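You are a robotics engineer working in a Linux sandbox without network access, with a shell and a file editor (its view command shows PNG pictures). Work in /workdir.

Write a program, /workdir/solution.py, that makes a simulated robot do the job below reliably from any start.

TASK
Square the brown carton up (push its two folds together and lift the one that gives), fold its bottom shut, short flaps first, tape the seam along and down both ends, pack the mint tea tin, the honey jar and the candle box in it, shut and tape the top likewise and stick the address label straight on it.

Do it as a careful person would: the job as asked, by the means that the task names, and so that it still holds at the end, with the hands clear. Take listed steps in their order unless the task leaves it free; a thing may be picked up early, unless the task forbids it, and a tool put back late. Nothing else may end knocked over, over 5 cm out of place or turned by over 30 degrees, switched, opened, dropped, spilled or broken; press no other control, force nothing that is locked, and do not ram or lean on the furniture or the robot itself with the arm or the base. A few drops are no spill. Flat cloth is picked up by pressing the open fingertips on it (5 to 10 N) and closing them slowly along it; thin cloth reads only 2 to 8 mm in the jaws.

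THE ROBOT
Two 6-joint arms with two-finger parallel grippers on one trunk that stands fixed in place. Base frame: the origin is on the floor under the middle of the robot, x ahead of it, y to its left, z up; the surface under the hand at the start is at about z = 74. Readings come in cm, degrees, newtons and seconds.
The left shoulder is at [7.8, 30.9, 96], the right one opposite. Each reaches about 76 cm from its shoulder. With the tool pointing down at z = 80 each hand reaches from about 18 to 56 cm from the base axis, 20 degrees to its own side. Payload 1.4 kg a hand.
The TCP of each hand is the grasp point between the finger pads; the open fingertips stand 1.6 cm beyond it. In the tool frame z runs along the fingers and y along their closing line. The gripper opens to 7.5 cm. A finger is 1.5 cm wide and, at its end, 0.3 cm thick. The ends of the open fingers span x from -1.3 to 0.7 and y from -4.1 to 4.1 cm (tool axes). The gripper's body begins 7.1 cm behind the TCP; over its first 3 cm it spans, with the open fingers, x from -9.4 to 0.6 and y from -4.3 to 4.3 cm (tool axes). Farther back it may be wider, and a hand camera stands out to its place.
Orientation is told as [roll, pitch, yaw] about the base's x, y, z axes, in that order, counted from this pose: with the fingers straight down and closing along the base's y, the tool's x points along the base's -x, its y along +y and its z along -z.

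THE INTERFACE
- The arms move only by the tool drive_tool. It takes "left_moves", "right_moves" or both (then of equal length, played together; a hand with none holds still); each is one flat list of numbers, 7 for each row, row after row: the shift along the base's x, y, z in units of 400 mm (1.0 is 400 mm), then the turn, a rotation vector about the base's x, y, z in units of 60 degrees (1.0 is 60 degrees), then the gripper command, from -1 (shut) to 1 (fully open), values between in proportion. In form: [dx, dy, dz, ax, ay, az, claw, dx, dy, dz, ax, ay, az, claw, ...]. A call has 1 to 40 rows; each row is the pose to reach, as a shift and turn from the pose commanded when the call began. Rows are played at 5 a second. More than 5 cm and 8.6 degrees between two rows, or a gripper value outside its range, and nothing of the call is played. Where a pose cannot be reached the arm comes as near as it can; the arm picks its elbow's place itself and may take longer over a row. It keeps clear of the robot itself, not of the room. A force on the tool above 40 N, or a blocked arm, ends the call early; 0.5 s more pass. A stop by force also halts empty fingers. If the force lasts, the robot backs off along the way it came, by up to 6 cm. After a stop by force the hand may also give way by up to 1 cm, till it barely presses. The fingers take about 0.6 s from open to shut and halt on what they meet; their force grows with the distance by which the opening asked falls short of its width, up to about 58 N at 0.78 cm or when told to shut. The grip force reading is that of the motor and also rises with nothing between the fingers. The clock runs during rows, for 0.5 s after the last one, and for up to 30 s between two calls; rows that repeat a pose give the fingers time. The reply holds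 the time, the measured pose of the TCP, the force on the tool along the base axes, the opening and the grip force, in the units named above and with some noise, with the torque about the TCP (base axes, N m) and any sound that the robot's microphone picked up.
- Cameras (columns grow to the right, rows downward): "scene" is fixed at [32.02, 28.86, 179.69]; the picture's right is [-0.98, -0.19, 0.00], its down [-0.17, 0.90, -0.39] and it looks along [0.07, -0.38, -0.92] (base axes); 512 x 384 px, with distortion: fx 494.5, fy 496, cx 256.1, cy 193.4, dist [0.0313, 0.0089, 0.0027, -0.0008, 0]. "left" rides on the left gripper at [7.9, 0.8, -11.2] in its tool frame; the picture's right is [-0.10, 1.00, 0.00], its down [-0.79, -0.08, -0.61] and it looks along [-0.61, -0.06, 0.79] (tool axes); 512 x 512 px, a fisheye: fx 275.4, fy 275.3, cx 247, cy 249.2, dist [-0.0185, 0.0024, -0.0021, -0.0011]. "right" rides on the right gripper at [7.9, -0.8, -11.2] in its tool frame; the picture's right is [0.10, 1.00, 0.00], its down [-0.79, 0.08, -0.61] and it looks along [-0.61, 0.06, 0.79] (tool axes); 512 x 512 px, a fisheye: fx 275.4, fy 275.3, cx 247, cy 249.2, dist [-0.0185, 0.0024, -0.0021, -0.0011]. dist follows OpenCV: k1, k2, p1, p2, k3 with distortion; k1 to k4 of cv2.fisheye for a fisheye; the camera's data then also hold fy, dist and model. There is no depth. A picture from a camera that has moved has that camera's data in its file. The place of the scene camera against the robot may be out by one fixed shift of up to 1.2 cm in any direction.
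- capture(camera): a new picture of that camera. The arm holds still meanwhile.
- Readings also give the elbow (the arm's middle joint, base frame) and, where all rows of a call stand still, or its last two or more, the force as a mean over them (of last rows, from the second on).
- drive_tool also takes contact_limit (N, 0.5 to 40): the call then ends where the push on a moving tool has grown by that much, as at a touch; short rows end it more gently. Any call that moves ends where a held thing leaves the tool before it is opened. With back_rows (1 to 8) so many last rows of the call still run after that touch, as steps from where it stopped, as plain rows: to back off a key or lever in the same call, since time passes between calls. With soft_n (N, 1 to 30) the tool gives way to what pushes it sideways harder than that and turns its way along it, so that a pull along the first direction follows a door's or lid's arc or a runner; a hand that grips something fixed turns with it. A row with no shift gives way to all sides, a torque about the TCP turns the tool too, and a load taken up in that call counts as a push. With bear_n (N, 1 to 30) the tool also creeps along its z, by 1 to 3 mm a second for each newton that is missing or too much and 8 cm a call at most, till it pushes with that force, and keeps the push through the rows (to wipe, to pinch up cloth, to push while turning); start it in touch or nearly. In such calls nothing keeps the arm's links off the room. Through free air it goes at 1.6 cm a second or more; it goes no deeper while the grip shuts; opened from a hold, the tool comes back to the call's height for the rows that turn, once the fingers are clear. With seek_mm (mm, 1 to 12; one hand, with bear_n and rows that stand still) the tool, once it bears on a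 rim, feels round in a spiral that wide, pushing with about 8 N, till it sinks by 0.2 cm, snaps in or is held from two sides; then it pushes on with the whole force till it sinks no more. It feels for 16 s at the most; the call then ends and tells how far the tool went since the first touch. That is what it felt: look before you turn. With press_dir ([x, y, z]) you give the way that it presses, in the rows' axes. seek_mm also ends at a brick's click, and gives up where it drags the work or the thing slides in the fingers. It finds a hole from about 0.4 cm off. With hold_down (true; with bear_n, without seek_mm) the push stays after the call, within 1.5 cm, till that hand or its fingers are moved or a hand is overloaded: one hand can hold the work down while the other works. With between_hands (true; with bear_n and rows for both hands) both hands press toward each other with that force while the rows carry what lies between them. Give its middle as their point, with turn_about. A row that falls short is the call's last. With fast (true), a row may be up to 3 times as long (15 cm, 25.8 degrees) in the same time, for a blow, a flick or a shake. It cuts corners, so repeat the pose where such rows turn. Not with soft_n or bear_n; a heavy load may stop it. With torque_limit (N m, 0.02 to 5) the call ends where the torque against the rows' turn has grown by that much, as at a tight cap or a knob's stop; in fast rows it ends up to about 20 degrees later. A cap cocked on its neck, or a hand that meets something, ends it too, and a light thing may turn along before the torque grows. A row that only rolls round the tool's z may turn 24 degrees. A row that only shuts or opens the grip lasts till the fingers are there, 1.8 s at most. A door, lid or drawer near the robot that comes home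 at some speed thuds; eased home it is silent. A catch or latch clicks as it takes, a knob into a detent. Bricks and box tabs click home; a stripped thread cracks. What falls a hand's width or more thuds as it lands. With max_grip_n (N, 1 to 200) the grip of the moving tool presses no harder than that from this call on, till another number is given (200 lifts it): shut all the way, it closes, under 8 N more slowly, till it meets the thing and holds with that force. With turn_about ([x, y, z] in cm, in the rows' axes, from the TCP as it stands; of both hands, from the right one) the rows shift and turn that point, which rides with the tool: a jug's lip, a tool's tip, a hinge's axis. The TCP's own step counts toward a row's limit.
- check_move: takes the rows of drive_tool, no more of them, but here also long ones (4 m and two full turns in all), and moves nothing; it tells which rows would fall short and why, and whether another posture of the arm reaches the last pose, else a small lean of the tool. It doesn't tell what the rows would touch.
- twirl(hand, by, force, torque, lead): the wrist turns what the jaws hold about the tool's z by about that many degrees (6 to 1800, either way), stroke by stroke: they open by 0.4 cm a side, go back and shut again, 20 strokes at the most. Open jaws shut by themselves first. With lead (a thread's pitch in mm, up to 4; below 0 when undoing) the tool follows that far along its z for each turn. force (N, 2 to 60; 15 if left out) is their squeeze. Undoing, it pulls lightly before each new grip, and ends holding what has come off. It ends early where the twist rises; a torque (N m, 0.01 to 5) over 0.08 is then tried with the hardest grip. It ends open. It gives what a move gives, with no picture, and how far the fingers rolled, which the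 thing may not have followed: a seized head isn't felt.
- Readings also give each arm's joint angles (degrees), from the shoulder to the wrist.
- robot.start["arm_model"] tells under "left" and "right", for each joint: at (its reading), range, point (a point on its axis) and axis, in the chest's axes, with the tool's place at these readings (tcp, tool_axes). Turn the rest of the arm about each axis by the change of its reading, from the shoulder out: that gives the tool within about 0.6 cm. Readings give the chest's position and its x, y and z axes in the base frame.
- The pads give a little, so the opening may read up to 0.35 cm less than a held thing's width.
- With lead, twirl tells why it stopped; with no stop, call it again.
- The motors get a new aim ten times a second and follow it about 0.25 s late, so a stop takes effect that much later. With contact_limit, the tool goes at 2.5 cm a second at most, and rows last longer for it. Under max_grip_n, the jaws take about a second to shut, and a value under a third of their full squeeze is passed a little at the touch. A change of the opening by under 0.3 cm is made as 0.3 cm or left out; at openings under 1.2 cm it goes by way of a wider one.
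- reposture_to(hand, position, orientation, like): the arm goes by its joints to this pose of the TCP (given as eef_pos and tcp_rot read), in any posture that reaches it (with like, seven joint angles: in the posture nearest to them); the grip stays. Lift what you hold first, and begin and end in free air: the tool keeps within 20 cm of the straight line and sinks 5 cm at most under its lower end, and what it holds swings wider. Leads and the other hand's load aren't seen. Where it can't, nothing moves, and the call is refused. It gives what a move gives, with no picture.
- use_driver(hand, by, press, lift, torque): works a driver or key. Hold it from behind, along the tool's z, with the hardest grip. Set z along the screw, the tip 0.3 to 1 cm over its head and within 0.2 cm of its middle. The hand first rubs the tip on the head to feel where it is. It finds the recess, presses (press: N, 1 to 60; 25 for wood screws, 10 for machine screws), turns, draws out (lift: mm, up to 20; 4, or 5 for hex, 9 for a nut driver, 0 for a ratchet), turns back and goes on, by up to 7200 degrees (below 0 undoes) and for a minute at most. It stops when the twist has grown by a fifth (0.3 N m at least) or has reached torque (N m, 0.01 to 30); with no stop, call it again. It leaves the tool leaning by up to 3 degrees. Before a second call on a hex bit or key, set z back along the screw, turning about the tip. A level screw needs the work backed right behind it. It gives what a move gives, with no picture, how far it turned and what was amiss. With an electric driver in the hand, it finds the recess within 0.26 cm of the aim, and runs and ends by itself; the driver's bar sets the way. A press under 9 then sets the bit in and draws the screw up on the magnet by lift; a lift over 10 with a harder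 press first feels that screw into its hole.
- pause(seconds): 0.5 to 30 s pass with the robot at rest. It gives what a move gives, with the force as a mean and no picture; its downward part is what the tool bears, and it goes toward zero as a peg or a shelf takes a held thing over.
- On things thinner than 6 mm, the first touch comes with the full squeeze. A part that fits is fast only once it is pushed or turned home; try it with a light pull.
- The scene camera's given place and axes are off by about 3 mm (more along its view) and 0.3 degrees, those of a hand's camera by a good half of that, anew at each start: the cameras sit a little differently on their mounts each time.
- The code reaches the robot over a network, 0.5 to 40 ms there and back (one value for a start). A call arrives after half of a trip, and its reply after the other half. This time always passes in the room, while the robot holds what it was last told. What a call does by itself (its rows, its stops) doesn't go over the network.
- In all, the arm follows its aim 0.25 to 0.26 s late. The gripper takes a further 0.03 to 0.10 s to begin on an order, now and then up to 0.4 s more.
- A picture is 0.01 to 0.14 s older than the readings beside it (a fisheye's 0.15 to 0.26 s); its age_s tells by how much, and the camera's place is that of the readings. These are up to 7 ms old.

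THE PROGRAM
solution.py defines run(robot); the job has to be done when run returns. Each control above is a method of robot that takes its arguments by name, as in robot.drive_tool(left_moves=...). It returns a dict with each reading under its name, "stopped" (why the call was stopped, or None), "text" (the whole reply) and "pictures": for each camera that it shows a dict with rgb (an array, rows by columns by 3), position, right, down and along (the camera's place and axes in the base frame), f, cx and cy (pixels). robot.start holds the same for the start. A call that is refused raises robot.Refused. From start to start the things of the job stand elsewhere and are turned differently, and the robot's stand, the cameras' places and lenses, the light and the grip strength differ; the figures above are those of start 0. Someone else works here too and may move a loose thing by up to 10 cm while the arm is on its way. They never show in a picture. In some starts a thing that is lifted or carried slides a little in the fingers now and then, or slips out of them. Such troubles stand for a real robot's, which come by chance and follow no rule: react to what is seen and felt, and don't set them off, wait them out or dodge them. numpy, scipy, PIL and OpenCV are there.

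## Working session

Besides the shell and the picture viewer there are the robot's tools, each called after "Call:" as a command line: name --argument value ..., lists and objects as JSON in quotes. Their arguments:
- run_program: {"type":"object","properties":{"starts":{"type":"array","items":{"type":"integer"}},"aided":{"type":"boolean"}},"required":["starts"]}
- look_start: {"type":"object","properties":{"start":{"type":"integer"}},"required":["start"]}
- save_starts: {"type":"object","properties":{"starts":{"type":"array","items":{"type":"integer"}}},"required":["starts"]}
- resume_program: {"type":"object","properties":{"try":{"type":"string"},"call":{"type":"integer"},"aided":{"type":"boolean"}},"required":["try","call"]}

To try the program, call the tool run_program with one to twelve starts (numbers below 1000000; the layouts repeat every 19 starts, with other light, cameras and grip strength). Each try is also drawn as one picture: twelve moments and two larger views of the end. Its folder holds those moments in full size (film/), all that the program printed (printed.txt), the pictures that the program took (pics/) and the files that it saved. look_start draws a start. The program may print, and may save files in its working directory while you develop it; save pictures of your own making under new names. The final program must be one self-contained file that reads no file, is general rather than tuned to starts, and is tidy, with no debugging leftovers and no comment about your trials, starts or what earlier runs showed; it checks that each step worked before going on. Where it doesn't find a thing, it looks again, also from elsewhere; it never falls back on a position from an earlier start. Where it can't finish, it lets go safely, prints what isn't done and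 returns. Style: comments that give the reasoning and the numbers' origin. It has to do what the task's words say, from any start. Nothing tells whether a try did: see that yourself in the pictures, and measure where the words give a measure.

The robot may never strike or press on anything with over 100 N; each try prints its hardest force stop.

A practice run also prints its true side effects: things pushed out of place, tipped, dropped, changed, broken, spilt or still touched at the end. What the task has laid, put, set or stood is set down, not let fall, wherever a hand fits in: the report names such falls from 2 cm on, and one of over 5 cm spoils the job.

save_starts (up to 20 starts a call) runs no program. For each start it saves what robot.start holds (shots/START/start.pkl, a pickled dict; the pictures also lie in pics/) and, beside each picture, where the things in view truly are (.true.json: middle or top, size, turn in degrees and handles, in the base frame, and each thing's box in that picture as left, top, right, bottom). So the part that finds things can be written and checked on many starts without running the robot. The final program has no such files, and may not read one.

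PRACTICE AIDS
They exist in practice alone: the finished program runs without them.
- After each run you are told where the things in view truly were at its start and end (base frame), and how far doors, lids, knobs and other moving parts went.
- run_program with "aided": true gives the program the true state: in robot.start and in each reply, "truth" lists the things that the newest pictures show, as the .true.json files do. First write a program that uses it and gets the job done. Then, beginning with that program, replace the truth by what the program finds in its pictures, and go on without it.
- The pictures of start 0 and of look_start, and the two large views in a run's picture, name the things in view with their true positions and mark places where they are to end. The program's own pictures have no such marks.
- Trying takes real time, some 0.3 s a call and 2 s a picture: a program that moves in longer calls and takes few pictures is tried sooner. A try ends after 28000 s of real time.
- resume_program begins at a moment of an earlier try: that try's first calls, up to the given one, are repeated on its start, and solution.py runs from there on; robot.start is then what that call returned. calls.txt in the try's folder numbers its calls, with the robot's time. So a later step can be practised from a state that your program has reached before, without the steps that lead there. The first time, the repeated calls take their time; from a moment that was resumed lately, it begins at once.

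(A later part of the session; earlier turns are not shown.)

```bash
cd /workdir && cat p/e_things.py p/g_bench.py p/j_flaps.py p/n_run.py p/z_dev.py s1.py
```

```text
# ---------------------------------------------------------------- what the things look like

# Colours as brightness, log(red/green) and log(green/blue), each against the table's, as the pictures show them.
TINTS = {'red': (-0.35, 0.72, -0.13), 'crimson': (-0.35, 0.58, -0.33), 'orange': (-0.2, 0.2, 0.48), 'gold': (0.05, -0.08, 0.33),
         'green': (-0.85, -0.5, 0), 'white': (0.45, -0.21, -0.28), 'black': (-0.5, -0.22, -0.31), 'wood': (0, 0, 0)}
TINT_SPREAD = vec(0.45, 0.14, 0.18)


def rectangle(u, v, z, length, width, step=2.5):
    """Points along a level rectangle and its direction there, as an array of (point, direction)."""
    corners = vec(u, v, z) + vec((-1, -1, 0), (1, -1, 0), (1, 1, 0), (-1, 1, 0)) * vec(length, width, 0) / 2
    marks = []
    for a, b in zip(corners, np.roll(corners, -1, 0)):
        count = max(1, round(norm(b - a) / step))
        marks += [(a + (b - a) * t, unit(b - a)) for t in (np.arange(count) + 0.5) / count]
    return np.array(marks)


def ring(u, v, z, radius, count=14):
    turns = rz(np.arange(count) * 360 / count)
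    return np.stack([vec(u, v, z) + turns[..., 0] * radius, turns[..., 1]], 1)


def posts(length, width, *heights):
    return np.array([(point, Z) for point in grid([-length / 2, length / 2], [-width / 2, width / 2], heights)])


def point_of(x, y, z):
    return np.stack(np.broadcast_arrays(x, y, z), -1)


@dataclass
class Thing:
    """A rigid thing, in its own frame: u along it, v across it and the height above the table.

    Its place may be given by arrays, for as many places at once.
    """
    name: str
    solids: list       # boxes that fill it
    marks: list        # its sharp edges, as (point, direction)
    spots: dict        # colour: points that show this colour from most sides
    x: float = 0
    y: float = 0
    yaw: float = 0
    z: float = TABLE

    @property
    def R(self):
        return rz(self.yaw)

    def at(self, u=0.0, v=0.0, z=0.0):
        return point_of(self.x, self.y, self.z) + self.R @ vec(u, v, z)

    def placed(self, points):
        return self.at()[..., None, :] + points @ np.swapaxes(self.R, -1, -2)

    def boxes(self):
        return [(self.at(*centre), self.R @ R, half) for centre, R, half in self.solids]

    def edges(self, pick=slice(None)):
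        marks = np.vstack(self.marks)[pick]
        return self.placed(marks[:, 0]), marks[:, 1] @ np.swapaxes(self.R, -1, -2)


# All sizes are measured in the pictures. The goods stand on the tray's floor, 0.6 cm above the table.
TIN = Thing('mint tea tin', [box((0, 0, 4), (5, 5, 6.8))],
            [rectangle(0, 0, 7.35, 4.9, 4.9, 1.3), rectangle(0, 0, 6.2, 5, 5), rectangle(0, 0, 0.6, 4.8, 4.8), posts(4.8, 4.8, 2, 3.5, 5)],
            {'green': grid([-1.9, 1.9], [-1.9, 1.9], [1.3, 5.3]), 'gold': grid([-1.5, 1.5], [-1.5, 1.5], [7.3])})
JAR = Thing('honey jar', [box((0, 0, 3.8), (4.5, 4.5, 6.4), rz(turn)) for turn in (0, 45)],
            [ring(0, 0, 7, 2.35), ring(0, 0, 5.8, 2.45), ring(0, 0, 0.6, 2.45)],
            {'gold': ring(0, 0, 7, 1.7, 8)[:, 0], 'orange': ring(0, 0, 5, 2.3, 6)[:, 0]})
CANDLES = Thing('candle box', [box((0, 0, 3.1), (9, 4.6, 5))],
                [rectangle(0, 0, 5.6, 9, 4.6, 1.5), rectangle(0, 0, 0.6, 9, 4.6), posts(9, 4.6, 1.8, 3.1, 4.4)],
                {'crimson': grid([-3.7, -1.2, 1.2, 3.7], [-1.6, 1.6], [1.5, 5])})
TRAY = Thing('tray', [box((0, 0, 0.7), (22, 14, 1.4))], [rectangle(0, 0, 0.8, 21.3, 13.4, 1.5)], {})
# The label lies on its feeder and stands 2.4 cm out over its near end.
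LABEL = Thing('label', [box((2.6, 0, 3.7), (11.8, 12, 7.4)), box((0, 0, 7.3), (11.4, 7.6, 0.3))], [rectangle(0, 0, 7.5, 11.4, 7.6, 1)],
              {'white': grid([-5.2, -1.5, 2, 5.2], [-3.3, 3.3], [7.5]), 'black': grid([0, 3.5, 7.2], [-4.9, 4.9], [4, 7.3])})
# The tape gun lies on its side: handle, roll and roller.
GUN = Thing('tape gun', [box((-9.1, -1.65, 2.9), (12.4, 2.4, 3.2)), box((11, -3.2, 2.9), (8.5, 4, 5.6), rz(-35))]
            + [box((3.65, 1.05, 2.9), (10, 4.3, 5), rz(turn)) for turn in (0, 45, 90, 135)],
            [rectangle(-9.1, -1.65, 4.25, 12.2, 2, 1.5), rectangle(-9.1, -1.65, 1.5, 12.2, 2, 1.5), ring(3.65, 1.05, 5.4, 5.3, 20),
             ring(3.65, 1.05, 5.4, 3.7), ring(3.65, 1.05, 0.6, 5.3), ring(13.9, -4.8, 5.7, 1.05, 8)],
            {'red': np.vstack([grid([-14, -11, -8, -5], [-1.65], [2.2, 3.8]), ring(3.65, 1.05, 5.4, 2.3, 4)[:, 0]]),
             'orange': ring(3.65, 1.05, 5, 4.6, 8)[:, 0]})
# The leaflet leans back on its stand; its place is the middle of its foot.
LEAFLET = Thing('leaflet', [box(ry(30.6) @ Z * 15.2, (1, 42, 30.6), ry(30.6))], [rectangle(-15.4, 0, 0, 30, 41.9) @ ry(120.6).T], {})

# The carton between the middle planes of its board.
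LENGTH, WIDTH, HEIGHT, FLAP, BOARD = 22.05, 15.3, 9.6, 7.6, 0.35
FLAT = 3.5             # the angle between its walls as it lies flat
SHORT, LONG = ('left', 'right'), ('near', 'far')
# Points on its panels' edges: the panel, how far along each of its two sides, and which side the edge runs along.
# The hinges are left to the walls, and the corners to the long walls.
CARTON_MARKS = np.array([(panel, s, t, 1) for panel in range(12) for t in (1, -1)[:1 + (panel < 4)]
                         for s in np.linspace(-0.85, 0.85, 5 if panel % 4 < 2 else 7)]
                        + [(panel, s, t, 2) for panel in range(2, 12) for s in (1, -1) for t in (-0.6, 0, 0.6)])


@dataclass
class Carton:
    """u runs to its right end, v to its far wall and w to the end that is up. Lying, that end faces the robot.

    Its place and angles may be given by arrays, for as many cartons at once.
    """
    x: float
    y: float
    yaw: float
    skew: float = 90       # the angle between its walls
    left: float = 0        # the flaps at the end that is up: 0 in line with their walls and 90 shut
    right: float = 0
    near: float = 0
    far: float = 0
    under: float = 0       # all flaps at the other end
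    lying: float = 0       # 1 on its near wall, 0 on its end, and between the two while it is turned
    name = 'carton'
    spots = {}

    @property
    def R(self):
        return rz(self.yaw) @ rx(90 * self.lying)

    def at(self, u=0.0, v=0.0, w=0.0):
        z = (0.2 + WIDTH / 2 * sin(self.skew)) * sin(90 * self.lying) + (HEIGHT / 2 + max(0.2, FLAP * cos(self.under))) * cos(90 * self.lying)
        return point_of(self.x, self.y, TABLE + z) + self.R @ vec(u, v, w)

    def slid(self, u):
        return replace(self, x=self.x + u * cos(self.yaw), y=self.y + u * sin(self.yaw))

    def wall(self, name):
        """The middle of a wall, half its length as a vector, and its inward normal."""
        R = self.R
        along, across = R[..., 0] * LENGTH / 2, apply(R, rz(self.skew)[..., 0]) * WIDTH / 2
        side = -1 if name in ('left', 'near') else 1
        if name in SHORT:
            return self.at() + side * along, across, side * unit(np.cross(R[..., 2], across))
        return self.at() + side * across, along, -side * R[..., 1]

    def flap(self, name, angle, end=1):
        """The middle of a flap's hinge, the flap's direction from there, and the direction in which it folds."""
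        middle, _, inward = self.wall(name)
        up, angle = end * self.R[..., 2], np.asarray(angle)[..., None]
        # The short flaps fold in under the long ones, so their hinges lie a board's thickness lower.
        return middle + up * (HEIGHT / 2 - 0.4 * (name in SHORT)), up * cos(angle) + inward * sin(angle), inward * cos(angle) - up * sin(angle)

    def panels(self):
        """The walls, the upper flaps and the other flaps, each as its middle and half of each of its sides."""
        walls, flaps = [], {1: [], -1: []}
        for name in SHORT + LONG:
            middle, along, _ = self.wall(name)
            walls += [middle, along, self.R[..., 2] * (HEIGHT / 2 - 0.4 * (name in SHORT))]
            for end, angle in ((1, getattr(self, name)), (-1, self.under)):
                hinge, out, _ = self.flap(name, angle, end)
                flaps[end] += [hinge + out * FLAP / 2, along - unit(along) * 0.2, out * FLAP / 2]
        vectors = np.stack(np.broadcast_arrays(*walls, *flaps[1], *flaps[-1]), -2)
        return vectors.reshape(*vectors.shape[:-2], 12, 3, 3)

    def boxes(self):
        return [(middle, np.column_stack([unit(a), unit(b), unit(np.cross(a, b))]), vec(norm(a), norm(b), BOARD / 2))
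                for middle, a, b in self.panels()]

    def edges(self, pick=slice(None)):
        panel, s, t, way = CARTON_MARKS[pick].T
        panels, panel = self.panels(), panel.astype(int)
        points = panels[..., panel, 0, :] + s[:, None] * panels[..., panel, 1, :] + t[:, None] * panels[..., panel, 2, :]
        return points, unit(panels)[..., panel, way.astype(int), :]


def boxes_of(things):
    return [solid for thing in things for solid in thing.boxes()]
# ---------------------------------------------------------------- the bench: what is known about the table

class Bench:
    """The robot with what it has seen of the table."""

    def __init__(self, rig):
        self.rig, self.left, self.right = rig, rig.left, rig.right
        self.things = {}         # by name, all that stands on the table
        self.doubts = []         # how else the carton may stand, while a step is under way
        self.failures = 0        # of the step that is under way
        self.views = []          # the latest look
        self.bare = None         # for each square cm, the distance to the table's edge or to something unknown

    @property
    def carton(self):
        return self.things['carton']

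    def note(self, thing):
        self.things[thing.name] = thing
        return thing

    def others(self, *names):
        return [thing for thing in self.things.values() if thing.name not in names]

    def space(self, *without):
        return Space(BODY + [TABLE_TOP] + boxes_of(self.others(*without)))

    def bare_at(self, points):
        x, y = np.clip(np.round(points[..., :2] - (10, -90)).astype(int), 0, (69, 139)).T
        return self.bare[x, y].T

    def view(self, arm, target, space, way=None, distance=36.0):
        """A hand camera's picture of the target, if possible from this direction."""
        rig = self.rig
        space = space.beside(rig.other(arm))
        blockers = link_boxes(-arm.side, rig.other(arm).q, 0) + BODY

        def poses(x):
            sight = rz(x[:, 0]) @ ry(90 + x[:, 1])
            # The fingers cover the picture's lower half; what lies 12 degrees off the tool's axis is in the clear.
            R = sight @ rz(x[:, 2]) @ ry(12)
            eye = target - sight[..., 2] * x[:, 3:]
            return eye - R @ (EYE * (1, arm.side, 1)), R, eye

        def cost(x):
            p, R, eye = poses(x)
            q = arm.solve(p, R)[0]
            wish = ((x[:, 3] - distance) / 6) ** 2 + (norm(q - arm.aim) / 120) ** 2
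            wish += 12 * (1 - unit(eye - target) @ (Z if way is None else unit(way)))
            line = target + np.linspace(0.2, 1, 6)[:, None, None] * (eye - target)
            return posture_cost(arm, p, R, arm.grip, space, wish + 5 * (box_distance(line, blockers).min(0) < 4), room=4, keep=120)

        x, least = search(cost, (-180, 25, -180, 0.7 * distance), (180, 90, 180, 1.4 * distance), 2500, 3)
        if least > 200:
            raise Trouble(f'the {arm.name} camera cannot be brought to bear')
        p, R, _ = poses(x[None])
        travel(rig, arm, (p[0], R[0]), space, hold=3)
        return rig.capture(arm.name)

    def look(self, model, *arms, aim=False, least=0.25, **more):
        """Finds a thing that should be where the model has it, but may have been moved by a hand's breadth.

        The first pictures are taken from where the arms stand, unless aim is set. more: other fields to fit.
        """
        doubts, others = [guess for guess in self.doubts if guess.name == model.name], self.others(model.name)
        for way, turn in ((Z + 0.5 * Y, 30), (Z - 0.5 * X, 60), (Z + 0.5 * X, 90)):
            space = self.space(model.name).plus(boxes_of([model, *doubts]))
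            cameras = [self.view(arm, model.at(), space, way * (1, arm.side, 1)) if aim else self.rig.capture(arm.name) for arm in arms]
            self.views = [View(camera, self.rig) for camera in cameras + [self.rig.capture('scene')]]
            found, score = locate(self.views, model, 0, 8, others, **more)
            fits = [locate(self.views, model, 12, turn, others, **more)]
            fits += [locate(self.views, guess, 12, turn, others, skew=min(guess.skew / 4, 12)) for guess in doubts]
            moved, better = max(fits, key=lambda fit: fit[1])
            if better > score + 0.05:
                found, score = moved, better
            report(self, model, found, score, fits)  # DEV
            if score > least:
                self.doubts = [] if doubts else self.doubts
                return self.note(found)
            aim = True
        raise Trouble(f'the {model.name} is not to be seen')

    def settle_doubt(self, **more):
        """Looks whether the carton has come to stand as was hoped, or is still as it was."""
        hoped, self.doubts = self.doubts[0], [self.carton]
        self.note(hoped)
        return self.look(hoped, *self.rig.arms, aim=True, **more)

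    def approach(self, name, poses, gap, **more):
        """Brings the hands to poses(thing), {arm: pose}, and sees from there where the thing is now."""
        for _ in range(4):
            thing = self.things[name]
            planned = poses(thing)
            for arm, pose in planned.items():
                travel(self.rig, arm, pose, self.space(), gap, hold=3)
            seen = self.look(thing, *planned, **more)
            there = all(norm(arm.goal[0] - pose[0]) < 0.1 for arm, pose in planned.items())
            if there and norm(seen.at() - thing.at()) < 1.5 and abs(seen.yaw - thing.yaw) < 9:
                return seen
        raise Trouble(f'the {name} does not stay where it is')

    def best_place(self, thing, wish, give, room, extra=lambda places: 0):
        """The thing at the place (x, y, yaw) that comes nearest to the wish and leaves it room.

        give: by how much each may miss the wish at a cost of 1. room: balls, in the thing's frame and with their height
        above the table, that have to be free; those on the table also have to lie on its bare top.
        """
        boxes = BODY + boxes_of(self.others(thing.name))

        def cost(places):
            points = point_of(*places.T[:2], TABLE)[:, None] + room[:, :3] @ rz(-places[:, 2])
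            lack = np.maximum(room[:, 3] - box_distance(points, boxes), 0).max(1)
            off = np.maximum(1 - self.bare_at(points[:, room[:, 2] == 0]) / 2, 0).mean(1)
            return norm((places - wish) / give) ** 2 + 9 * lack ** 2 + 40 * off + extra(places)

        (x, y, yaw), least = search(cost, vec(*wish) - 4 * vec(*give), vec(*wish) + 4 * vec(*give), 1500, 4)
        print('  place', thing.name, fmt((x, y, yaw)), 'cost %.1f' % least)  # DEV
< truncated lines 288-314 >
...   label = find(LABEL, (50, 14, 0), 24, 50, z=2)
        drop = Z * (label.z - TABLE)
        rig.scene_shift, rig.left.shift, rig.right.shift = rig.scene_shift - drop, rig.left.shift - drop, rig.right.shift - drop
        for camera in cameras:
            camera.place(rig)
        self.note(replace(label, z=TABLE))
        find(LEAFLET, (60, -17, 0), 20, 20)
        find(GUN, (40, -54, 0), 22, 50)
        find(Carton(0, 0, 0, FLAT, lying=1), (38, -24, -95), 20, 40, least=0.2)
        candles, tin = find(CANDLES, (36, 16, 0), 26, 90), find(TIN, (36, 16, 0), 26, 45)
        middle, row = (candles.at() + tin.at()) / 2, candles.at() - tin.at()
        jar = find(JAR, (*middle[:2], 0), 12, 0, least=0.25)
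        # The tray's rim hardly shows against the table, but the goods stand in a row along its middle.
        find(TRAY, (jar.x, jar.y, math.degrees(math.atan2(row[1], row[0]))), 0, 5, least=0)
        self.map_table(views)

    def map_table(self, views):
        """Bare table is what looks like wood from some side, or lies under a known thing."""
        cells = grid(range(10, 80), range(-90, 50), [TABLE]).reshape(70, 140, 3)
        wood = np.sort([view.tint_match(cells, 0)[0] for view in views], 0)[-2] > 0.55
        known = box_distance(cells + Z, boxes_of(self.others('carton'))) < 2.5
        bare = cv2.morphologyEx(np.uint8((wood | known) & (cells[..., 0] > 16)), cv2.MORPH_CLOSE, np.ones((3, 3)))
        self.bare = cv2.distanceTransform(np.pad(bare, 1), cv2.DIST_L2, 3)[1:-1, 1:-1]
# ---------------------------------------------------------------- the flaps

def rest_angle(held):
    """Where a flap comes to rest after it has been held at this angle for some seconds, as measured."""
    return 0.62 * held - 3.5 * np.sign(held)


def push_flaps(bench, jobs, push, radius=6.0, avoid=None):
    """Pushes flaps round their hinges with the fingertips. jobs: {arm: (flap, angle, offset along its hinge)}.

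    avoid: {arm: more boxes to keep clear of at the end}. The fingers stay there; returns their ways back.
    """
    rig, carton = bench.rig, bench.carton
    way = {arm: np.sign(to - getattr(carton, name)) for arm, (name, to, _) in jobs.items()}

    def angle(arm, share):
        name, to, _ = jobs[arm]
        return np.interp(share, (0, 1), (getattr(carton, name) - 18 * way[arm], to))

    def moved(arm, share):
        return max(0, (angle(arm, share) - getattr(carton, jobs[arm][0])) * way[arm])

    def state(share):
        return replace(carton, **{name: getattr(carton, name) + moved(arm, share) * way[arm] for arm, (name, _, _) in jobs.items()})

    def point(arm, share):
        name, _, offset = jobs[arm]
        hinge, out, fold = carton.flap(name, angle(arm, share))
        return hinge + out * radius - fold * 0.4 * way[arm] + unit(carton.wall(name)[1]) * offset

    def force(arm, share):
        return carton.flap(jobs[arm][0], angle(arm, share))[2] * way[arm] * push * min(1, moved(arm, share) / 15)

    def space_at(arm, share):
        return bench.space('carton').plus(work=state(share).boxes() + (avoid or {}).get(arm, []) * (share == 1))

    span = max(abs(angle(arm, 1) - angle(arm, 0)) for arm in jobs)
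    keys = np.linspace(0, 1, 2 + int(span / 40)).tolist()
    poses = plan_tips(rig, {arm: lambda share, arm=arm: point(arm, share) for arm in jobs}, keys, space_at)
    for arm in jobs:
        travel(rig, arm, backed(poses[arm](0), 2.5), bench.space(), gap=0)
        rig.settle(arm)
    shares = np.linspace(0, 1, int(span / 5))
    rig.follow({arm: [(*poses[arm](share), force(arm, share)) for share in shares] for arm in jobs}, steer=list(jobs))
    bench.note(state(1))
    ways_back = {}
    for arm, (name, to, _) in jobs.items():
        free = np.interp(rest_angle(to) * way[arm] - 15, (angle(arm, 0) * way[arm], to * way[arm]), (0, 1))
        ways_back[arm] = [poses[arm](share) for share in np.linspace(1, free, 8)]
    return ways_back


def let_flaps_go(bench, ways_back, names):
    """Waits until the creases have set, and takes the fingers back as the flaps spring after them."""
    bench.rig.robot.pause(seconds=8)
    for arm in ways_back:
        arm.trim = np.zeros(6)
    bench.rig.follow(ways_back)
    bench.note(replace(bench.carton, **{name: rest_angle(getattr(bench.carton, name)) for name in names}))
    for arm in ways_back:
        back_off(bench.rig, arm, bench.space(), 3)


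def inspect(bench, names, *arms):
    """Looks at the carton and measures the angles of these flaps."""
    carton = bench.look(bench.carton, *arms, aim=True, skew=3)
    angles = {name: flap_angle(bench.views, carton, name, -75, 125) for name in names}
    print('  FLAPS', *[f'{k} {a:.0f} ({s:.2f})' for k, (a, s) in angles.items()], '| true', flaps_text())  # DEV
    return bench.note(replace(carton, **{name: angle for name, (angle, score) in angles.items() if score > 0.25}))


def bend_pair(bench, names, angle, push):
    """Both hands push opposite flaps at once, so that the light carton stays where it is."""
    arms = (bench.left, bench.right) if names == SHORT else (bench.right, bench.left)
    let_flaps_go(bench, push_flaps(bench, {arm: (name, angle, 0) for arm, name in zip(arms, names)}, push), names)


def bend_until(bench, names, angle, push, done):
    """Bends a pair of flaps unless done(angles) says that they stand right, and makes sure of it."""
    for _ in range(3):
        if done(vec(*[getattr(bench.carton, name) for name in names])).all():
            return
        bend_pair(bench, names, angle, push)
        inspect(bench, names, *bench.rig.arms)
    raise Trouble(f'the {" and ".join(names)} flaps do not stay as they are bent')


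def fold_bottom(bench):
    """The short flaps are bent far into the carton, so that they stay level and the long ones can pass over them."""
    if min(bench.carton.left, bench.carton.right) < 87:
        bend_until(bench, LONG, -35, 4, lambda angles: angles < -3)
        bend_until(bench, SHORT, 156, 3.5, lambda angles: angles >= 87)
    bend_until(bench, LONG, 89, 5, lambda angles: angles > 35)


def spread_flaps(bench):
    """Bends the flaps outward, to make room for the hand."""
    bend_until(bench, LONG, -60, 5, lambda angles: angles < -18)
    bend_until(bench, SHORT, -60, 3, lambda angles: angles < -18)


def fold_top(bench):
    """The goods keep the left flap from being bent far enough to stay, so it is held until a long flap covers it."""
    rig, left, right = bench.rig, bench.left, bench.right
    covering = [replace(bench.carton, near=angle).boxes()[6] for angle in (50, 70, 90)]
    back = push_flaps(bench, {left: ('left', 100, 3), right: ('right', 156, 2)}, 3.5, avoid={left: covering})
    rig.move(left, (*left.goal, -6 * Z))
    let_flaps_go(bench, {right: back[right]}, ['right'])
    back = push_flaps(bench, {right: ('near', 88, 3)}, 4)
    left.trim = np.zeros(6)
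    rig.move(left, backed(left.goal, 5))
    bench.note(replace(bench.carton, left=90))
    back.update(push_flaps(bench, {left: ('far', 88, -3)}, 4))
    let_flaps_go(bench, back, LONG)
    inspect(bench, LONG, *rig.arms)
# ---------------------------------------------------------------- the job

def bottom_place(bench):
    # There has to be room for the carton to be sheared both ways, and behind it for it to be tipped over.
    room = [grid([-15, 15], [-5, 5], [3, 20]), grid([-11, -4, 4, 11], [14], [0.1]), grid([-11, -4, 4, 11], [19], [13])]
    return work_place(bench, Carton(0, 0, 0), (36, -21, -58), (3, 3, 4), balls(np.vstack(room), 2))


def top_place(bench):
    # The flaps are spread over the goods' heads, but must leave the hand a way to them.
    return work_place(bench, Carton(0, 0, 0, under=90), (38, -12, -74), (3, 2, 10), balls(rectangle(0, 0, 8, LENGTH + 6, WIDTH + 6, 4)[:, 0], 3))


def square_up(bench):
    open_carton(bench)
    stand_up(bench, bottom_place(bench))
    set_square(bench)


def shut_bottom(bench):
    if max(bench.carton.near, bench.carton.far) < 70:
        if bench.failures:
            square_up(bench)
        fold_bottom(bench)
    tape_seam(bench)


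def turn_over(bench):
    tip_over(bench)
    stand_up(bench, top_place(bench))
    spread_flaps(bench)
    park(bench.rig, bench.right, bench.space())


def shut_top(bench):
    fold_top(bench)


def attempt(bench, step):
    """Runs a step. Each step starts from what it sees, so after a failure it can be run again."""
    for bench.failures in range(4):
        try:
            if bench.failures:
                withdraw(bench)
            if bench.doubts:
                bench.settle_doubt(skew=8)
            return step(bench)
        except Trouble as trouble:
            print('  !! RETRY', trouble, [f.name for f in traceback.extract_tb(trouble.__traceback__)][1:])  # DEV
            last = trouble
    raise last
# ---------------------------------------------------------------- DEV ONLY
import pickle, sys, time, contextlib, traceback, os
np.set_printoptions(precision=1, suppress=True, linewidth=200)
class Dev:
    n = 0; truth = {}; fresh = {}; pics = []; calls = 0
def note_truth(reply):
    Dev.fresh = {t['name'].replace('brown carton ', ''): t for t in reply.get('truth', [])}; Dev.truth.update(Dev.fresh)
def fmt(v, d=1): return ' '.join(f'{x:.{d}f}' for x in v)
def flaps_text():
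    T = Dev.fresh; sh = lambda k: ''.join(w[0].upper() if w == 'back' else w[0] for w in k.split()[:2])
    out = [f"{sh(k)}={t['now']:.0f}" for k, t in sorted(T.items(), key=lambda k: k[0].split()[1:]) if 'now' in t and 'flap' in k and abs(t['now']) > 1.5 and not ('bottom' in k and abs(t['now'] - 90) < 0.5)]
    for k in ('left wall', 'right wall', 'back wall'):
        if k in T: out.append('th=%.0f' % (T[k]['now'] if k[0] != 'b' else 180 - T[k]['now'])); break
    if 'brown carton' in T: t = T['brown carton']; out.append(f"{fmt(t['centre'])} y{t['yaw']:.0f} t{t['tilt']}")
    return ' '.join(out)
class Spy:
    def __init__(s, robot): s.r = robot; s.start = robot.start; s.Refused = robot.Refused; note_truth(robot.start)
    def __getattr__(s, k):
        def call(**kw):
            r = getattr(s.r, k)(**kw); Dev.n += 1; note_truth(r); Dev.reply = r; return r
        return call
_drive, _capture = Rig.drive, Rig.capture
def drive(self, part, options):
    try: _drive(self, part, options)
    finally:
        extra = [l for l in Dev.reply['text'].split('\n') if not l.startswith(('clock', 'left_', 'right_', 'chest', 'left joints', 'right joints'))]
        print(f'[{Dev.n}]', ' | '.join(f"{a.name[0]} {fmt(a.goal[0] + a.goal[1] @ TIP)} e {fmt(a.lag)} F {fmt(Dev.reply[a.name + '_force'], 0)}" + (f' gap {a.gap}' if abs(a.gap - a.grip) > 0.15 else '') for a in part[0]), '|', flaps_text(), *(['!!', Dev.reply['stopped'], *extra] if extra or Dev.reply['stopped'] else []))
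def capture(self, name):
    c = _capture(self, name); c.truth = dict(Dev.truth); c.fresh = set(Dev.fresh); c.n = Dev.n; Dev.pics.append(c); return c
Rig.drive, Rig.capture = drive, capture
class Pickler(pickle.Pickler):
    def persistent_id(s, o):
        if isinstance(o, Spy): return 'robot'
        if isinstance(o, type) and o.__name__ in globals() and globals()[o.__name__] is o and o.__module__ == __name__: return 'class:' + o.__name__
def save(obj, path):
    with open(path, 'wb') as f: Pickler(f).dump(obj)
def load(path, robot=None):
    with open(path, 'rb') as f:
        u = pickle.Unpickler(f); u.persistent_load = lambda k: robot if k == 'robot' else globals()[k[6:]]; return u.load()
TRUE = {'mint tea tin': ('mint tea tin', 0, 90), 'honey jar': ('honey jar', 0, 1e-3), 'candle box': ('candle box', 0, 180), 'tray': ('gift tray', 0, 180), 'label': ('address label', 90, 360), 'tape gun': ('red tape gun', 0, 360)}
def true_carton(T):
    for a, b in (('left wall', 'right wall'), ('brown carton', 'back wall')):
        if a in T and b in T and 'brown carton' in T: return (vec(*T[a]['centre']) + T[b]['centre']) / 2, T['brown carton']['yaw']
def error_of(t, T):
    if t.name == 'carton':
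        c = true_carton(T)
        if c: return vec(*(t.at() - c[0]), wrap(t.yaw - c[1], 180))
    elif t.name in TRUE and TRUE[t.name][0] in T:
        k, dy, period = TRUE[t.name]; return vec(t.x - T[k]['centre'][0], t.y - T[k]['centre'][1], 0, wrap(t.yaw - T[k]['yaw'] - dy, period))
def report(bench, model, found, score, fits):
    e = error_of(found, Dev.truth); g = getattr(bench, 'gauge', 0)
    print('  LOOK', found.name, fmt((found.x, found.y, found.yaw)), ('skew %.0f' % found.skew if found.name == 'carton' else ''), 'moved', fmt((found.x - model.x, found.y - model.y, found.yaw - model.yaw)), 'score %.2f' % score, *['(%.2f)' % f[1] for f in fits[1:]], 'err', '?' if e is None else fmt(e - g))
    for c in Dev.pics[-len(bench.views):]: c.found = found
def mark(bench, name):
    views, bench.views = bench.views, []; save((bench, Dev.n, Dev.truth), f'state_{name}.pkl'); bench.views = views
    print('MARK', name, 'call', Dev.n, 'cpu %.0f' % time.process_time(), 'clock', Dev.reply.get('clock') if isinstance(Dev.reply, dict) else '')
def dev_survey(robot):
    rig = Rig(robot); cameras = calibration_views(rig); fit_rig(rig, cameras); bench = Bench(rig)
    bench.find_all(cameras + bench.survey_pictures())
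    E = {k: error_of(t, Dev.truth) for k, t in bench.things.items()}; E = {k: e for k, e in E.items() if e is not None}
    bench.gauge = np.median(list(E.values()), 0) * (1, 1, 0, 0) if E else 0
    print('gauge', bench.gauge, *[f'| {k[:3]} {fmt(e - bench.gauge)}' for k, e in E.items()])
    return bench
def run(robot):
    t = time.time()
    with open('out.txt', 'w', buffering=1) as f, contextlib.redirect_stdout(f):
        try: dev_main(Spy(robot))
        except Exception: traceback.print_exc(file=f); sys.stderr.write('EXC\n')
    for c in Dev.pics: c.rgb = c.mask = None
    save(Dev.pics, 'pics.pkl'); print('wall', round(time.time() - t), 'cpu', round(time.process_time()))
def st_aside(b): b.gun0 = b.__dict__.get('gun0') or b.things['tape gun']; lay_gun_aside(b, flat_place(b))
def st_back(b): take_gun(b, PLAIN_GRIP); set_down(b, b.right, b.gun0); park(b.rig, b.right, b.space())
def st_label(b): b.look(b.carton, b.left, b.right, aim=True); park(b.rig, b.right, b.space()); stick_label(b); park(b.rig, b.left, b.space())
def st_top(b):
    for g in GOODS: b.things.pop(g.name, None)
    fold_top(b)
def st_bottom(b): b.failures and square_up(b); fold_bottom(b)
STEPS = dict(aside=st_aside, open=open_carton, square=square_up, bottom=st_bottom, tape=shut_bottom, over=tip_over, spread=turn_over, tin=lambda b: pack(b, TIN.name), jar=lambda b: pack(b, JAR.name),
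             candles=lambda b: pack(b, CANDLES.name), top=st_top, tape2=tape_seam, back=st_back, label=st_label)
def dev_steps(bench, first, last):
    names = list(STEPS)
    for k in names[names.index(first):names.index(last) + 1]: attempt(bench, STEPS[k]); mark(bench, k)
def dev_main(robot):
    bench = dev_survey(robot); mark(bench, 'survey'); dev_steps(bench, 'aside', 'label')
```

```bash
cd /workdir && cat p/h_gun.py; cat lo.sh; N=70 W=200 ./lo.sh 92 5 "MARK square" | head -90
```

```text
# ---------------------------------------------------------------- carrying things

def pick_up(bench, arm, name, grip, gaps, squeeze, filling, load):
    """Lifts a thing. grip(thing): the tool's pose in its frame. gaps: of the open jaws and with the thing between them.

    filling: balls that fill it. load: its weight and its centre of mass. Both are in its frame.
    """
    rig, plan = bench.rig, []

    def hover(thing):
        plan[:] = g, G = grip(thing)
        return {arm: (thing.at(*g) + 7.5 * Z, thing.R @ G)}

    thing = bench.approach(name, hover, gap=gaps[0])
    g, G = plan
    rig.move(arm, (thing.at(*g) + 3 * Z, thing.R @ G), step=1.5)
    rig.settle(arm)
    rig.shift(arm, -3 * Z, step=0.8, hold=1)
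    rig.jaws(arm, 0, max_grip_n=squeeze)
    if abs(arm.gap - gaps[1]) > 0.4:
        raise Trouble(f'the fingers missed the {name}')
    arm.cargo = bench.things.pop(name), g, G
    arm.held, arm.load = np.c_[(filling[:, :3] - g) @ G, filling[:, 3]], (load[0], (load[1] - g) @ G)
    rig.shift(arm, 6 * Z, step=1.5)


def set_down(bench, arm, place=None):
    """Sets what the hand carries on the table: at this place, or where it came from."""
    rig, (thing, g, G) = bench.rig, arm.cargo
    place = place or thing
    travel(rig, arm, (place.at(*g) + 4 * Z, place.R @ G), bench.space())
    rig.settle(arm)
    rig.shift(arm, -4 * Z, step=0.8, hold=1)
    arm.let_go()
    bench.note(place)
    rig.jaws(arm, max(6, arm.gap + 1.5))
    rig.shift(arm, 8 * Z, step=2, hold=2)
    return bench.look(place, arm)


def withdraw(bench):
    """Ends whatever the hands were at: they put back what they carry, let go of the carton and go to their sides."""
    rig = bench.rig
    for arm in rig.arms:
        arm.trim = np.zeros(6)
        if arm.cargo and arm.gap < 1:
            # It has slipped out, and will be looked for under the hand.
            (thing, g, G), (p, R) = arm.cargo, arm.pose
            x, y, _ = p - R @ G.T @ g
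            bench.note(replace(thing, x=x, y=y, yaw=thing.yaw + rotvec(R @ G.T @ thing.R.T)[2]))
            arm.let_go()
        elif not arm.cargo and arm.grip == 0 and arm.gap > 0.15:
            rig.jaws(arm, max(3.5, arm.gap + 1.5))
    for arm in rig.arms:
        back_off(rig, arm, bench.space())
    for arm in sorted(rig.arms, key=lambda arm: bool(arm.cargo)):
        if arm.cargo:
            set_down(bench, arm)
        park(rig, arm, bench.space().plus(boxes_of(bench.doubts)))


# ---------------------------------------------------------------- the tape gun

# In the gun's frame: where its handle is gripped, its roller, and its centre of mass (from the torque that it causes).
HANDLE, ROLLER, GUN_MASS, GUN_WEIGHT = vec(-5.5, -1.7, 2.5), vec(14, -4.9, 2.9), vec(3, 0.3, 2.6), 4.2
HANDLE_WIDTH = 2.17
GUN_BALLS = np.vstack([balls(ring(3.65, 1.05, 2.9, 2.8, 8)[:, 0], 2.7), balls(grid([-14, -11, -8], [-1.65], [2.9]), 1.6),
                       balls(grid([10], [-2], [1.6, 4.2]), 1.5), balls(grid([14], [-4.9], [1.4, 4.4]), 1.2)])
# Only with the hand's camera toward the roller does the wrist have the range for a whole seam. As the gun lies at first,
# the wrist cannot turn that far, so it is first laid aside at another angle with the plain grip.
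PLAIN_GRIP, WORK_GRIP = ry(-18) @ DOWN, ry(-18) @ rz(180) @ DOWN


def take_gun(bench, grip):
    pick_up(bench, bench.right, GUN.name, lambda _: (HANDLE, grip), (6, HANDLE_WIDTH), 200, GUN_BALLS, (GUN_WEIGHT, GUN_MASS))


def lay_gun_aside(bench, flat):
    """Lays the gun out of the way of the flat carton's next place, and so that it can be taken up for work."""
    arm, gun = bench.right, bench.things[GUN.name]
    room = np.vstack([GUN_BALLS + (0, 0, 0, 2), GUN_BALLS * (1, 1, 0, 0)])

    def awkward(places):
        guns = replace(gun, x=places[:, 0], y=places[:, 1], yaw=places[:, 2])
        margins = [arm.solve(guns.at(*HANDLE) + up * Z, guns.R @ grip)[1] for grip in (PLAIN_GRIP, WORK_GRIP) for up in (0, 8)]
        near = box_distance(guns.placed(GUN_BALLS[:, :3]), flat.boxes()[:4]) - GUN_BALLS[:, 3]
        return 3 * strain(np.min(margins, 0)) + 2 * np.maximum(8 - near.min(1), 0) ** 2

    place = bench.best_place(gun, (gun.x, min(gun.y, -58), gun.yaw + 15), (5, 5, 20), room, awkward)
    take_gun(bench, PLAIN_GRIP)
    set_down(bench, arm, place)
#!/bin/bash
# lo.sh RUN START [FROM] [TO]: the log from/to a pattern
python3 - "$@" <<'PY'
import sys,re,glob,os
r,s=sys.argv[1:3]; L=open(glob.glob(f'/workdir/runs/{int(r):03d}_start{s}/out.txt')[0]).read().splitlines()
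a=sys.argv[3] if len(sys.argv)>3 else 'MARK survey'; i=next((k for k,l in enumerate(L) if a in l),0); L=L[i:]
if len(sys.argv)>4: j=next((k for k,l in enumerate(L) if sys.argv[4] in l and k),len(L)); L=L[:j+1]
out=[]; tb=[]
for l in L:
    if l.startswith('  File'): tb.append(l.split()[-1]); continue
    if l.startswith('Traceback') or (tb and l.startswith('    ')): continue
    if tb: l=l+' '+'>'.join(tb[2:]); tb=[]
    l=re.sub(r'      m -?\d+ c -?[\d.]+','',l) if not os.environ.get('M') else l
    if os.environ.get('Q') and l.startswith('[') and '!!' not in l: continue
    out.append(l[:int(os.environ.get('W',190))])
print('\n'.join(out[-int(os.environ.get('N',200)):]))
PY
[447] r 31.0 -24.2 99.5 e 0.1 0.1 -0.1 F -3 2 -3 | fb=42 lb=89 rb=95 Bb=5 th=90 29.6 -25.4 86.4 y-58 t90
[448] r 31.0 -24.2 99.5 e 0.1 0.1 -0.1 F -2 -0 -3 | fb=42 lb=89 rb=95 Bb=5 th=90 29.6 -25.4 86.4 y-58 t90
[449] r 31.0 -24.2 99.5 e 0.0 -0.0 -0.1 F -0 -0 -2 | fb=42 lb=89 rb=95 Bb=5 th=90 29.6 -25.4 86.4 y-58 t90
[450] l 43.6 -13.8 98.3 e -0.0 -0.0 -0.1 F -5 5 -0 | Bb=5 fb=42 lb=89 rb=95 th=90 29.6 -25.4 86.4 y-58 t90
[451] r 31.2 -23.8 97.0 e -0.2 -0.1 -0.1 F 2 -1 1 | l 43.8 -16.0 97.1 e -0.0 0.2 -0.3 F -6 7 -1 | Bb=5 fb=42 lb=89 rb=95 th=90 29.6 -25.4 86.4 y-58 t90
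[452] r 32.1 -23.2 96.5 e 0.1 0.0 0.3 F -4 -2 -2 | l 42.4 -16.8 97.2 e 0.2 0.0 -0.2 F 7 -5 1 | Bb=5 fb=42 lb=89 rb=95 th=90 29.3 -25.5 86.4 y-58 t89
[453] r 33.0 -22.7 95.9 e -0.4 -0.1 -0.2 F -4 -2 -1 | l 41.0 -17.7 96.8 e -1.0 -0.3 -0.4 F 9 -4 2 | Bb=10 fb=56 lb=89 rb=95 th=87 27.6 -27.1 86.4 y-52 t90
[454] r 33.8 -22.2 95.0 e 1.4 0.0 -0.4 F 0 0 3 | l 39.7 -18.4 96.0 e -2.0 -0.2 -1.6 F -7 5 -0 | Bb=6 fb=42 rb=95 lb=89 th=87 25.5 -28.9 86.4 y-50 t90
[455] r 34.3 -21.9 94.0 e -0.2 -0.3 -0.4 F -0 2 1 | l 38.7 -19.0 94.8 e -0.2 0.1 -1.4 F -8 6 -2 | Bb=6 fb=42 rb=95 lb=89 th=87 25.5 -28.9 86.4 y-50 t90
[456] r 34.7 -21.6 92.9 e -0.5 -0.1 -0.2 F -0 -0 2 | l 38.0 -19.4 93.3 e 0.6 0.7 -1.1 F 6 -5 0 | Bb=6 fb=42 rb=95 lb=89 th=87 25.5 -28.9 86.4 y-50 t90
[457] r 34.9 -21.5 91.7 e -0.2 -0.2 0.1 F 1 -0 4 | l 37.7 -19.6 91.7 e 1.2 0.6 -0.2 F 1 -0 3 | Bb=6 fb=46 rb=95 lb=89 th=87 25.5 -28.9 86.4 y-51 t90
[459] r 32.6 -22.9 96.3 e 0.4 -0.1 0.0 F -1 0 -3 | l 40.0 -18.2 96.2 e -0.1 0.1 -0.0 F 6 -7 1 | Bb=6 fb=42 lb=89 rb=95 th=87 25.4 -29.0 86.4 y-51 t90
[460] r 31.7 -23.6 98.9 e 0.3 0.1 0.1 F -1 1 -2 | Bb=6 fb=42 lb=89 rb=95 th=87 25.4 -29.0 86.4 y-51 t90
[461] l 41.2 -16.6 98.2 e 0.1 0.0 -0.3 F -1 -0 -3 | Bb=6 fb=42 lb=89 rb=95 th=87 25.4 -29.0 86.4 y-51 t90
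[462] l 38.7 -6.1 103.4 e 0.1 0.1 -0.3 F -1 -0 -2 | fb=42 Bb=6 lb=89 rb=95 th=87 25.4 -29.0 86.4 y-51 t90
[464] r 30.1 -31.1 100.0 e 0.2 -0.0 -0.1 F 3 -2 2 | fb=42 rb=95 Bb=6 lb=89 th=87 25.4 -29.0 86.4 y-51 t90
  LOOK carton 31.9 -24.1 -50.5 skew 88 moved -4.4 -3.5 8.8 score 0.30 err 0.1 -0.4 0.0 0.5
  FLAPS near 42 (0.43) far 4 (0.55) | true fb=42 rb=95 Bb=6 lb=89 th=87 25.4 -29.0 86.4 y-51 t90
  tips right cost 32 [[0.52, 0.56, -0.64], [0.52, 0.56, -0.64]]
  tips left cost 5 [[0.16, -0.75, -0.64], [0.16, -0.75, -0.64]]
  tips right cost 3 [[0.33, 0.37, -0.87], [0.33, 0.37, -0.87]]
  tips left cost 1 [[-0.1, -0.86, -0.5], [-0.1, -0.86, -0.5]]
[467] r 26.5 -28.3 99.0 e -0.0 0.1 -0.1 F 0 -3 1 | fb=42 lb=89 rb=95 Bb=6 th=87 25.4 -29.0 86.4 y-51 t90
[468] l 39.6 -16.1 98.2 e -0.3 0.2 -1.0 F -4 4 -1 | Bb=6 fb=42 lb=89 rb=95 th=87 25.4 -29.0 86.4 y-51 t90
[469] l 39.6 -16.1 98.2 e -0.3 0.2 -0.9 F -5 4 -2 | Bb=6 fb=42 lb=89 rb=95 th=87 25.4 -29.0 86.4 y-51 t90
[470] l 39.6 -16.1 98.2 e -0.1 0.0 -0.6 F -5 4 -3 | Bb=6 fb=42 lb=89 rb=95 th=87 25.4 -29.0 86.4 y-51 t90
[471] l 39.6 -16.1 98.2 e 0.2 -0.2 -0.1 F 3 -2 1 | Bb=6 fb=42 lb=89 rb=95 th=87 25.4 -29.0 86.4 y-51 t90
[472] r 27.4 -27.4 96.8 e -0.2 0.0 0.0 F -0 -2 2 | l 39.3 -18.3 96.9 e 0.4 -0.2 1.7 F -7 7 -2 | fb=42 Bb=6 lb=89 rb=95 th=87 25.4 -29.0 86.4 y-51 t90
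[473] r 28.1 -26.8 96.4 e 0.1 -0.0 -0.1 F -1 -1 2 | l 38.0 -19.3 97.2 e 0.0 -0.1 0.6 F 5 -4 1 | Bb=6 fb=42 lb=89 rb=95 th=87 25.4 -29.0 86.4 y-51 t90
[474] r 28.8 -26.2 95.8 e -0.4 -0.0 -0.2 F -2 -1 3 | l 36.7 -20.4 97.0 e -1.2 -0.5 0.3 F 8 -3 1 | Bb=10 fb=54 lb=89 rb=95 th=87 23.7 -30.0 86.4 y-51 t90
[475] r 29.4 -25.7 95.0 e -0.3 -0.1 -0.4 F -2 -3 4 | l 35.5 -21.4 96.3 e 0.2 0.5 -0.3 F 6 -1 3 | Bb=10 fb=64 lb=89 rb=95 th=87 23.6 -30.0 86.4 y-51 t90
[476] r 29.8 -25.3 94.1 e -0.2 -0.2 -0.3 F -3 -3 4 | l 34.5 -22.2 95.3 e 1.4 0.9 -0.1 F 4 3 4 | Bb=11 fb=73 lb=89 rb=95 ft=2 th=87 23.6 -30.2 86.4 y-52 t90
[477] r 30.2 -25.1 93.1 e 0.4 -0.3 -0.0 F -0 -1 4 | l 33.8 -22.8 93.9 e 0.2 -0.1 -1.8 F 2 1 5 | Bb=6 fb=55 lb=89 rb=95 ft=2 th=92 20.8 -31.9 86.4 y-65 t90
[478] r 30.4 -24.9 92.1 e 0.6 -0.1 0.2 F 1 -0 5 | l 33.4 -23.2 92.3 e 0.8 -0.2 -0.3 F 3 -1 5 | Bb=6 lb=89 fb=63 rb=95 ft=2 th=92 20.8 -31.9 86.4 y-65 t90
[479] r 30.4 -24.9 91.7 e 0.5 -0.1 0.1 F 1 0 4 | l 33.3 -23.2 91.7 e 0.5 0.4 -0.9 F 3 1 4 | Bb=6 lb=89 fb=67 rb=95 ft=3 th=92 20.7 -31.9 86.4 y-65 t90
[481] r 28.3 -26.6 96.2 e 0.4 0.0 0.0 F 0 2 -1 | l 35.4 -21.5 96.2 e 0.2 0.1 -0.5 F -1 -0 -3 | Bb=6 fb=42 lb=89 rb=95 th=91 20.9 -31.9 86.4 y-65 t90
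[482] r 27.2 -27.6 98.7 e 0.2 0.0 -0.0 F 1 2 -3 | Bb=6 fb=42 lb=89 rb=95 th=91 20.9 -31.9 86.4 y-65 t90
[483] l 36.4 -19.3 97.8 e 0.2 0.2 -0.0 F -1 -2 -3 | fb=42 Bb=6 lb=89 rb=95 th=91 20.9 -31.9 86.4 y-65 t90
[484] l 35.5 -9.7 104.0 e 0.2 0.1 0.2 F 3 -1 -0 | fb=42 Bb=6 lb=89 rb=95 th=91 20.9 -31.9 86.4 y-65 t90
[486] r 26.4 -33.4 97.7 e 0.0 0.1 -0.0 F 1 1 0 | fb=42 rb=95 Bb=6 lb=89 th=91 20.9 -31.9 86.4 y-65 t90
  LOOK carton 27.9 -27.6 -64.6 skew 91 moved -4.0 -3.6 -14.1 score 0.35 err -0.2 0.1 0.0 0.4
  FLAPS near 42 (0.41) far 4 (0.42) | true fb=42 rb=95 Bb=6 lb=89 th=91 20.9 -31.9 86.4 y-65 t90
  tips right cost 37 [[0.35, 0.54, -0.77], [0.35, 0.68, -0.64]]
  tips left cost 12 [[0.16, -0.75, -0.64], [0.16, -0.75, -0.64]]
  tips right cost 4 [[0.61, 0.21, -0.77], [0.61, 0.21, -0.77]]
  tips left cost 1 [[-0.1, -0.86, -0.5], [-0.1, -0.86, -0.5]]
[489] r 21.3 -30.6 98.8 e 0.4 -0.3 0.1 F 2 1 3 | fb=42 lb=89 rb=95 Bb=6 th=91 20.9 -31.9 86.4 y-65 t90
[490] r 21.3 -30.6 98.8 e 0.1 -0.1 0.0 F 2 1 1 | fb=42 lb=89 rb=95 Bb=6 th=91 20.9 -31.9 86.4 y-65 t90
[491] r 21.3 -30.6 98.8 e -0.0 -0.0 0.0 F 1 -0 1 | fb=42 lb=89 rb=95 Bb=6 th=91 20.9 -31.9 86.4 y-65 t90
[492] l 36.6 -21.4 98.2 e -0.2 0.0 -0.3 F -0 1 2 | Bb=6 fb=42 lb=89 rb=95 th=91 20.9 -31.9 86.4 y-65 t90
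[493] l 36.6 -21.4 98.2 e -0.1 -0.0 -0.3 F -1 -0 1 | Bb=6 fb=42 lb=89 rb=95 th=91 20.9 -31.9 86.4 y-65 t90
[494] l 36.6 -21.4 98.2 e -0.1 -0.0 -0.2 F 1 -1 2 | Bb=6 fb=42 lb=89 rb=95 th=91 20.9 -31.9 86.4 y-65 t90
[495] l 36.6 -21.4 98.2 e -0.1 -0.0 -0.4 F 2 -2 2 | Bb=6 fb=42 lb=89 rb=95 th=91 20.9 -31.9 86.4 y-65 t90
[496] r 22.8 -30.1 96.8 e -0.6 0.5 -0.2 F -1 -3 3 | l 36.3 -23.5 96.9 e 0.2 0.1 0.3 F -6 7 -2 | Bb=6 fb=42 lb=89 rb=95 th=91 20.9 -31.9 86.4 y-65 t90
[497] r 23.7 -29.7 96.4 e -0.0 -0.0 0.0 F -1 -4 3 | l 34.8 -24.2 97.2 e 0.2 -0.0 -0.1 F 8 -8 1 | Bb=6 fb=42 lb=89 rb=95 th=91 20.9 -31.9 86.4 y-65 t90
[498] r 24.5 -29.3 95.8 e -0.3 -0.0 -0.4 F -3 -3 1 | l 33.3 -25.0 97.0 e -0.9 -0.3 0.2 F 8 -6 1 | Bb=11 fb=51 lb=89 rb=95 th=92 19.8 -32.1 86.0 y-70 t87
[499] r 25.2 -29.0 95.0 e -0.3 -0.1 -0.4 F -3 -2 3 | l 31.9 -25.6 96.3 e 0.5 0.2 0.0 F 8 -3 4 | Bb=12 fb=60 lb=89 rb=95 th=92 19.8 -32.1 86.0 y-70 t87
[500] r 25.7 -28.7 94.1 e -0.3 -0.1 -0.5 F -4 -3 4 | l 30.7 -26.2 95.3 e 1.9 0.6 0.2 F 9 -3 4 | Bb=13 fb=70 lb=89 rb=95 ft=2 th=92 19.8 -32.1 86.0 y-71 t87
[501] r 26.1 -28.5 93.1 e -0.1 -0.1 -0.2 F -4 -3 5 | l 29.9 -26.6 93.9 e 2.5 0.4 0.8 F 8 0 7 | Bb=14 fb=78 lb=89 rb=95 ft=4 lt=-2 th=92 19.4 -32.2 86.0 y-73 t87
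[502] r 26.3 -28.4 92.1 e 0.3 -0.2 0.1 F -2 -3 5 | l 29.4 -26.8 92.3 e 2.1 -0.8 1.2 F 7 1 9 | Bb=23 fb=69 lb=89 rb=95 lt=-5 th=92 18.1 -32.5 85.7 y-79 t87
[503] r 26.4 -28.4 91.7 e 0.4 -0.2 0.3 F -1 -3 5 | l 29.3 -26.9 91.7 e 2.1 -0.7 1.4 F 9 -0 11 | Bb=24 fb=70 lb=89 rb=95 lt=-5 th=92 18.1 -32.5 85.7 y-79 t87
[505] r 23.9 -29.6 96.2 e 0.1 0.1 0.0 F 2 3 -2 | l 31.8 -25.7 96.2 e 0.3 0.1 -0.2 F -6 7 -2 | Bb=10 fb=43 lb=89 rb=95 th=92 18.9 -32.2 85.4 y-78 t82
[506] r 23.2 -30.2 99.1 e 0.3 -0.2 0.0 F 2 2 -3 | Bb=10 fb=43 lb=89 rb=95 th=92 18.9 -32.2 85.4 y-78 t82
[507] l 32.9 -23.8 98.3 e 0.2 -0.1 -0.1 F 0 0 -3 | Bb=10 fb=43 lb=89 rb=95 th=92 20.1 -32.2 85.9 y-78 t88
[508] l 24.0 -16.2 105.4 e -0.2 -0.1 0.0 F -0 -1 -2 | fb=43 lb=89 Bb=10 rb=95 th=92 20.7 -32.2 85.9 y-78 t88
[510] r 23.2 -35.3 97.0 e 0.1 -0.1 0.0 F 0 3 -2 | fb=43 rb=95 Bb=10 lb=89 th=92 20.7 -32.2 85.9 y-78 t88
  LOOK carton 28.2 -29.5 -75.9 skew 91 moved 0.4 -1.8 -11.4 score 0.28 err -0.1 0.0 0.2 2.1
  FLAPS near 28 (0.33) far 12 (0.50) | true fb=43 rb=95 Bb=10 lb=89 th=92 20.7 -32.2 85.9 y-78 t88
  !! RETRY the near and far flaps do not stay as they are bent ['st_bottom', 'fold_bottom', 'bend_until']
<run_path>.Trouble: the near and far flaps do not stay as they are bent dev_steps>attempt>attempt>st_bottom>fold_bottom>bend_until
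```

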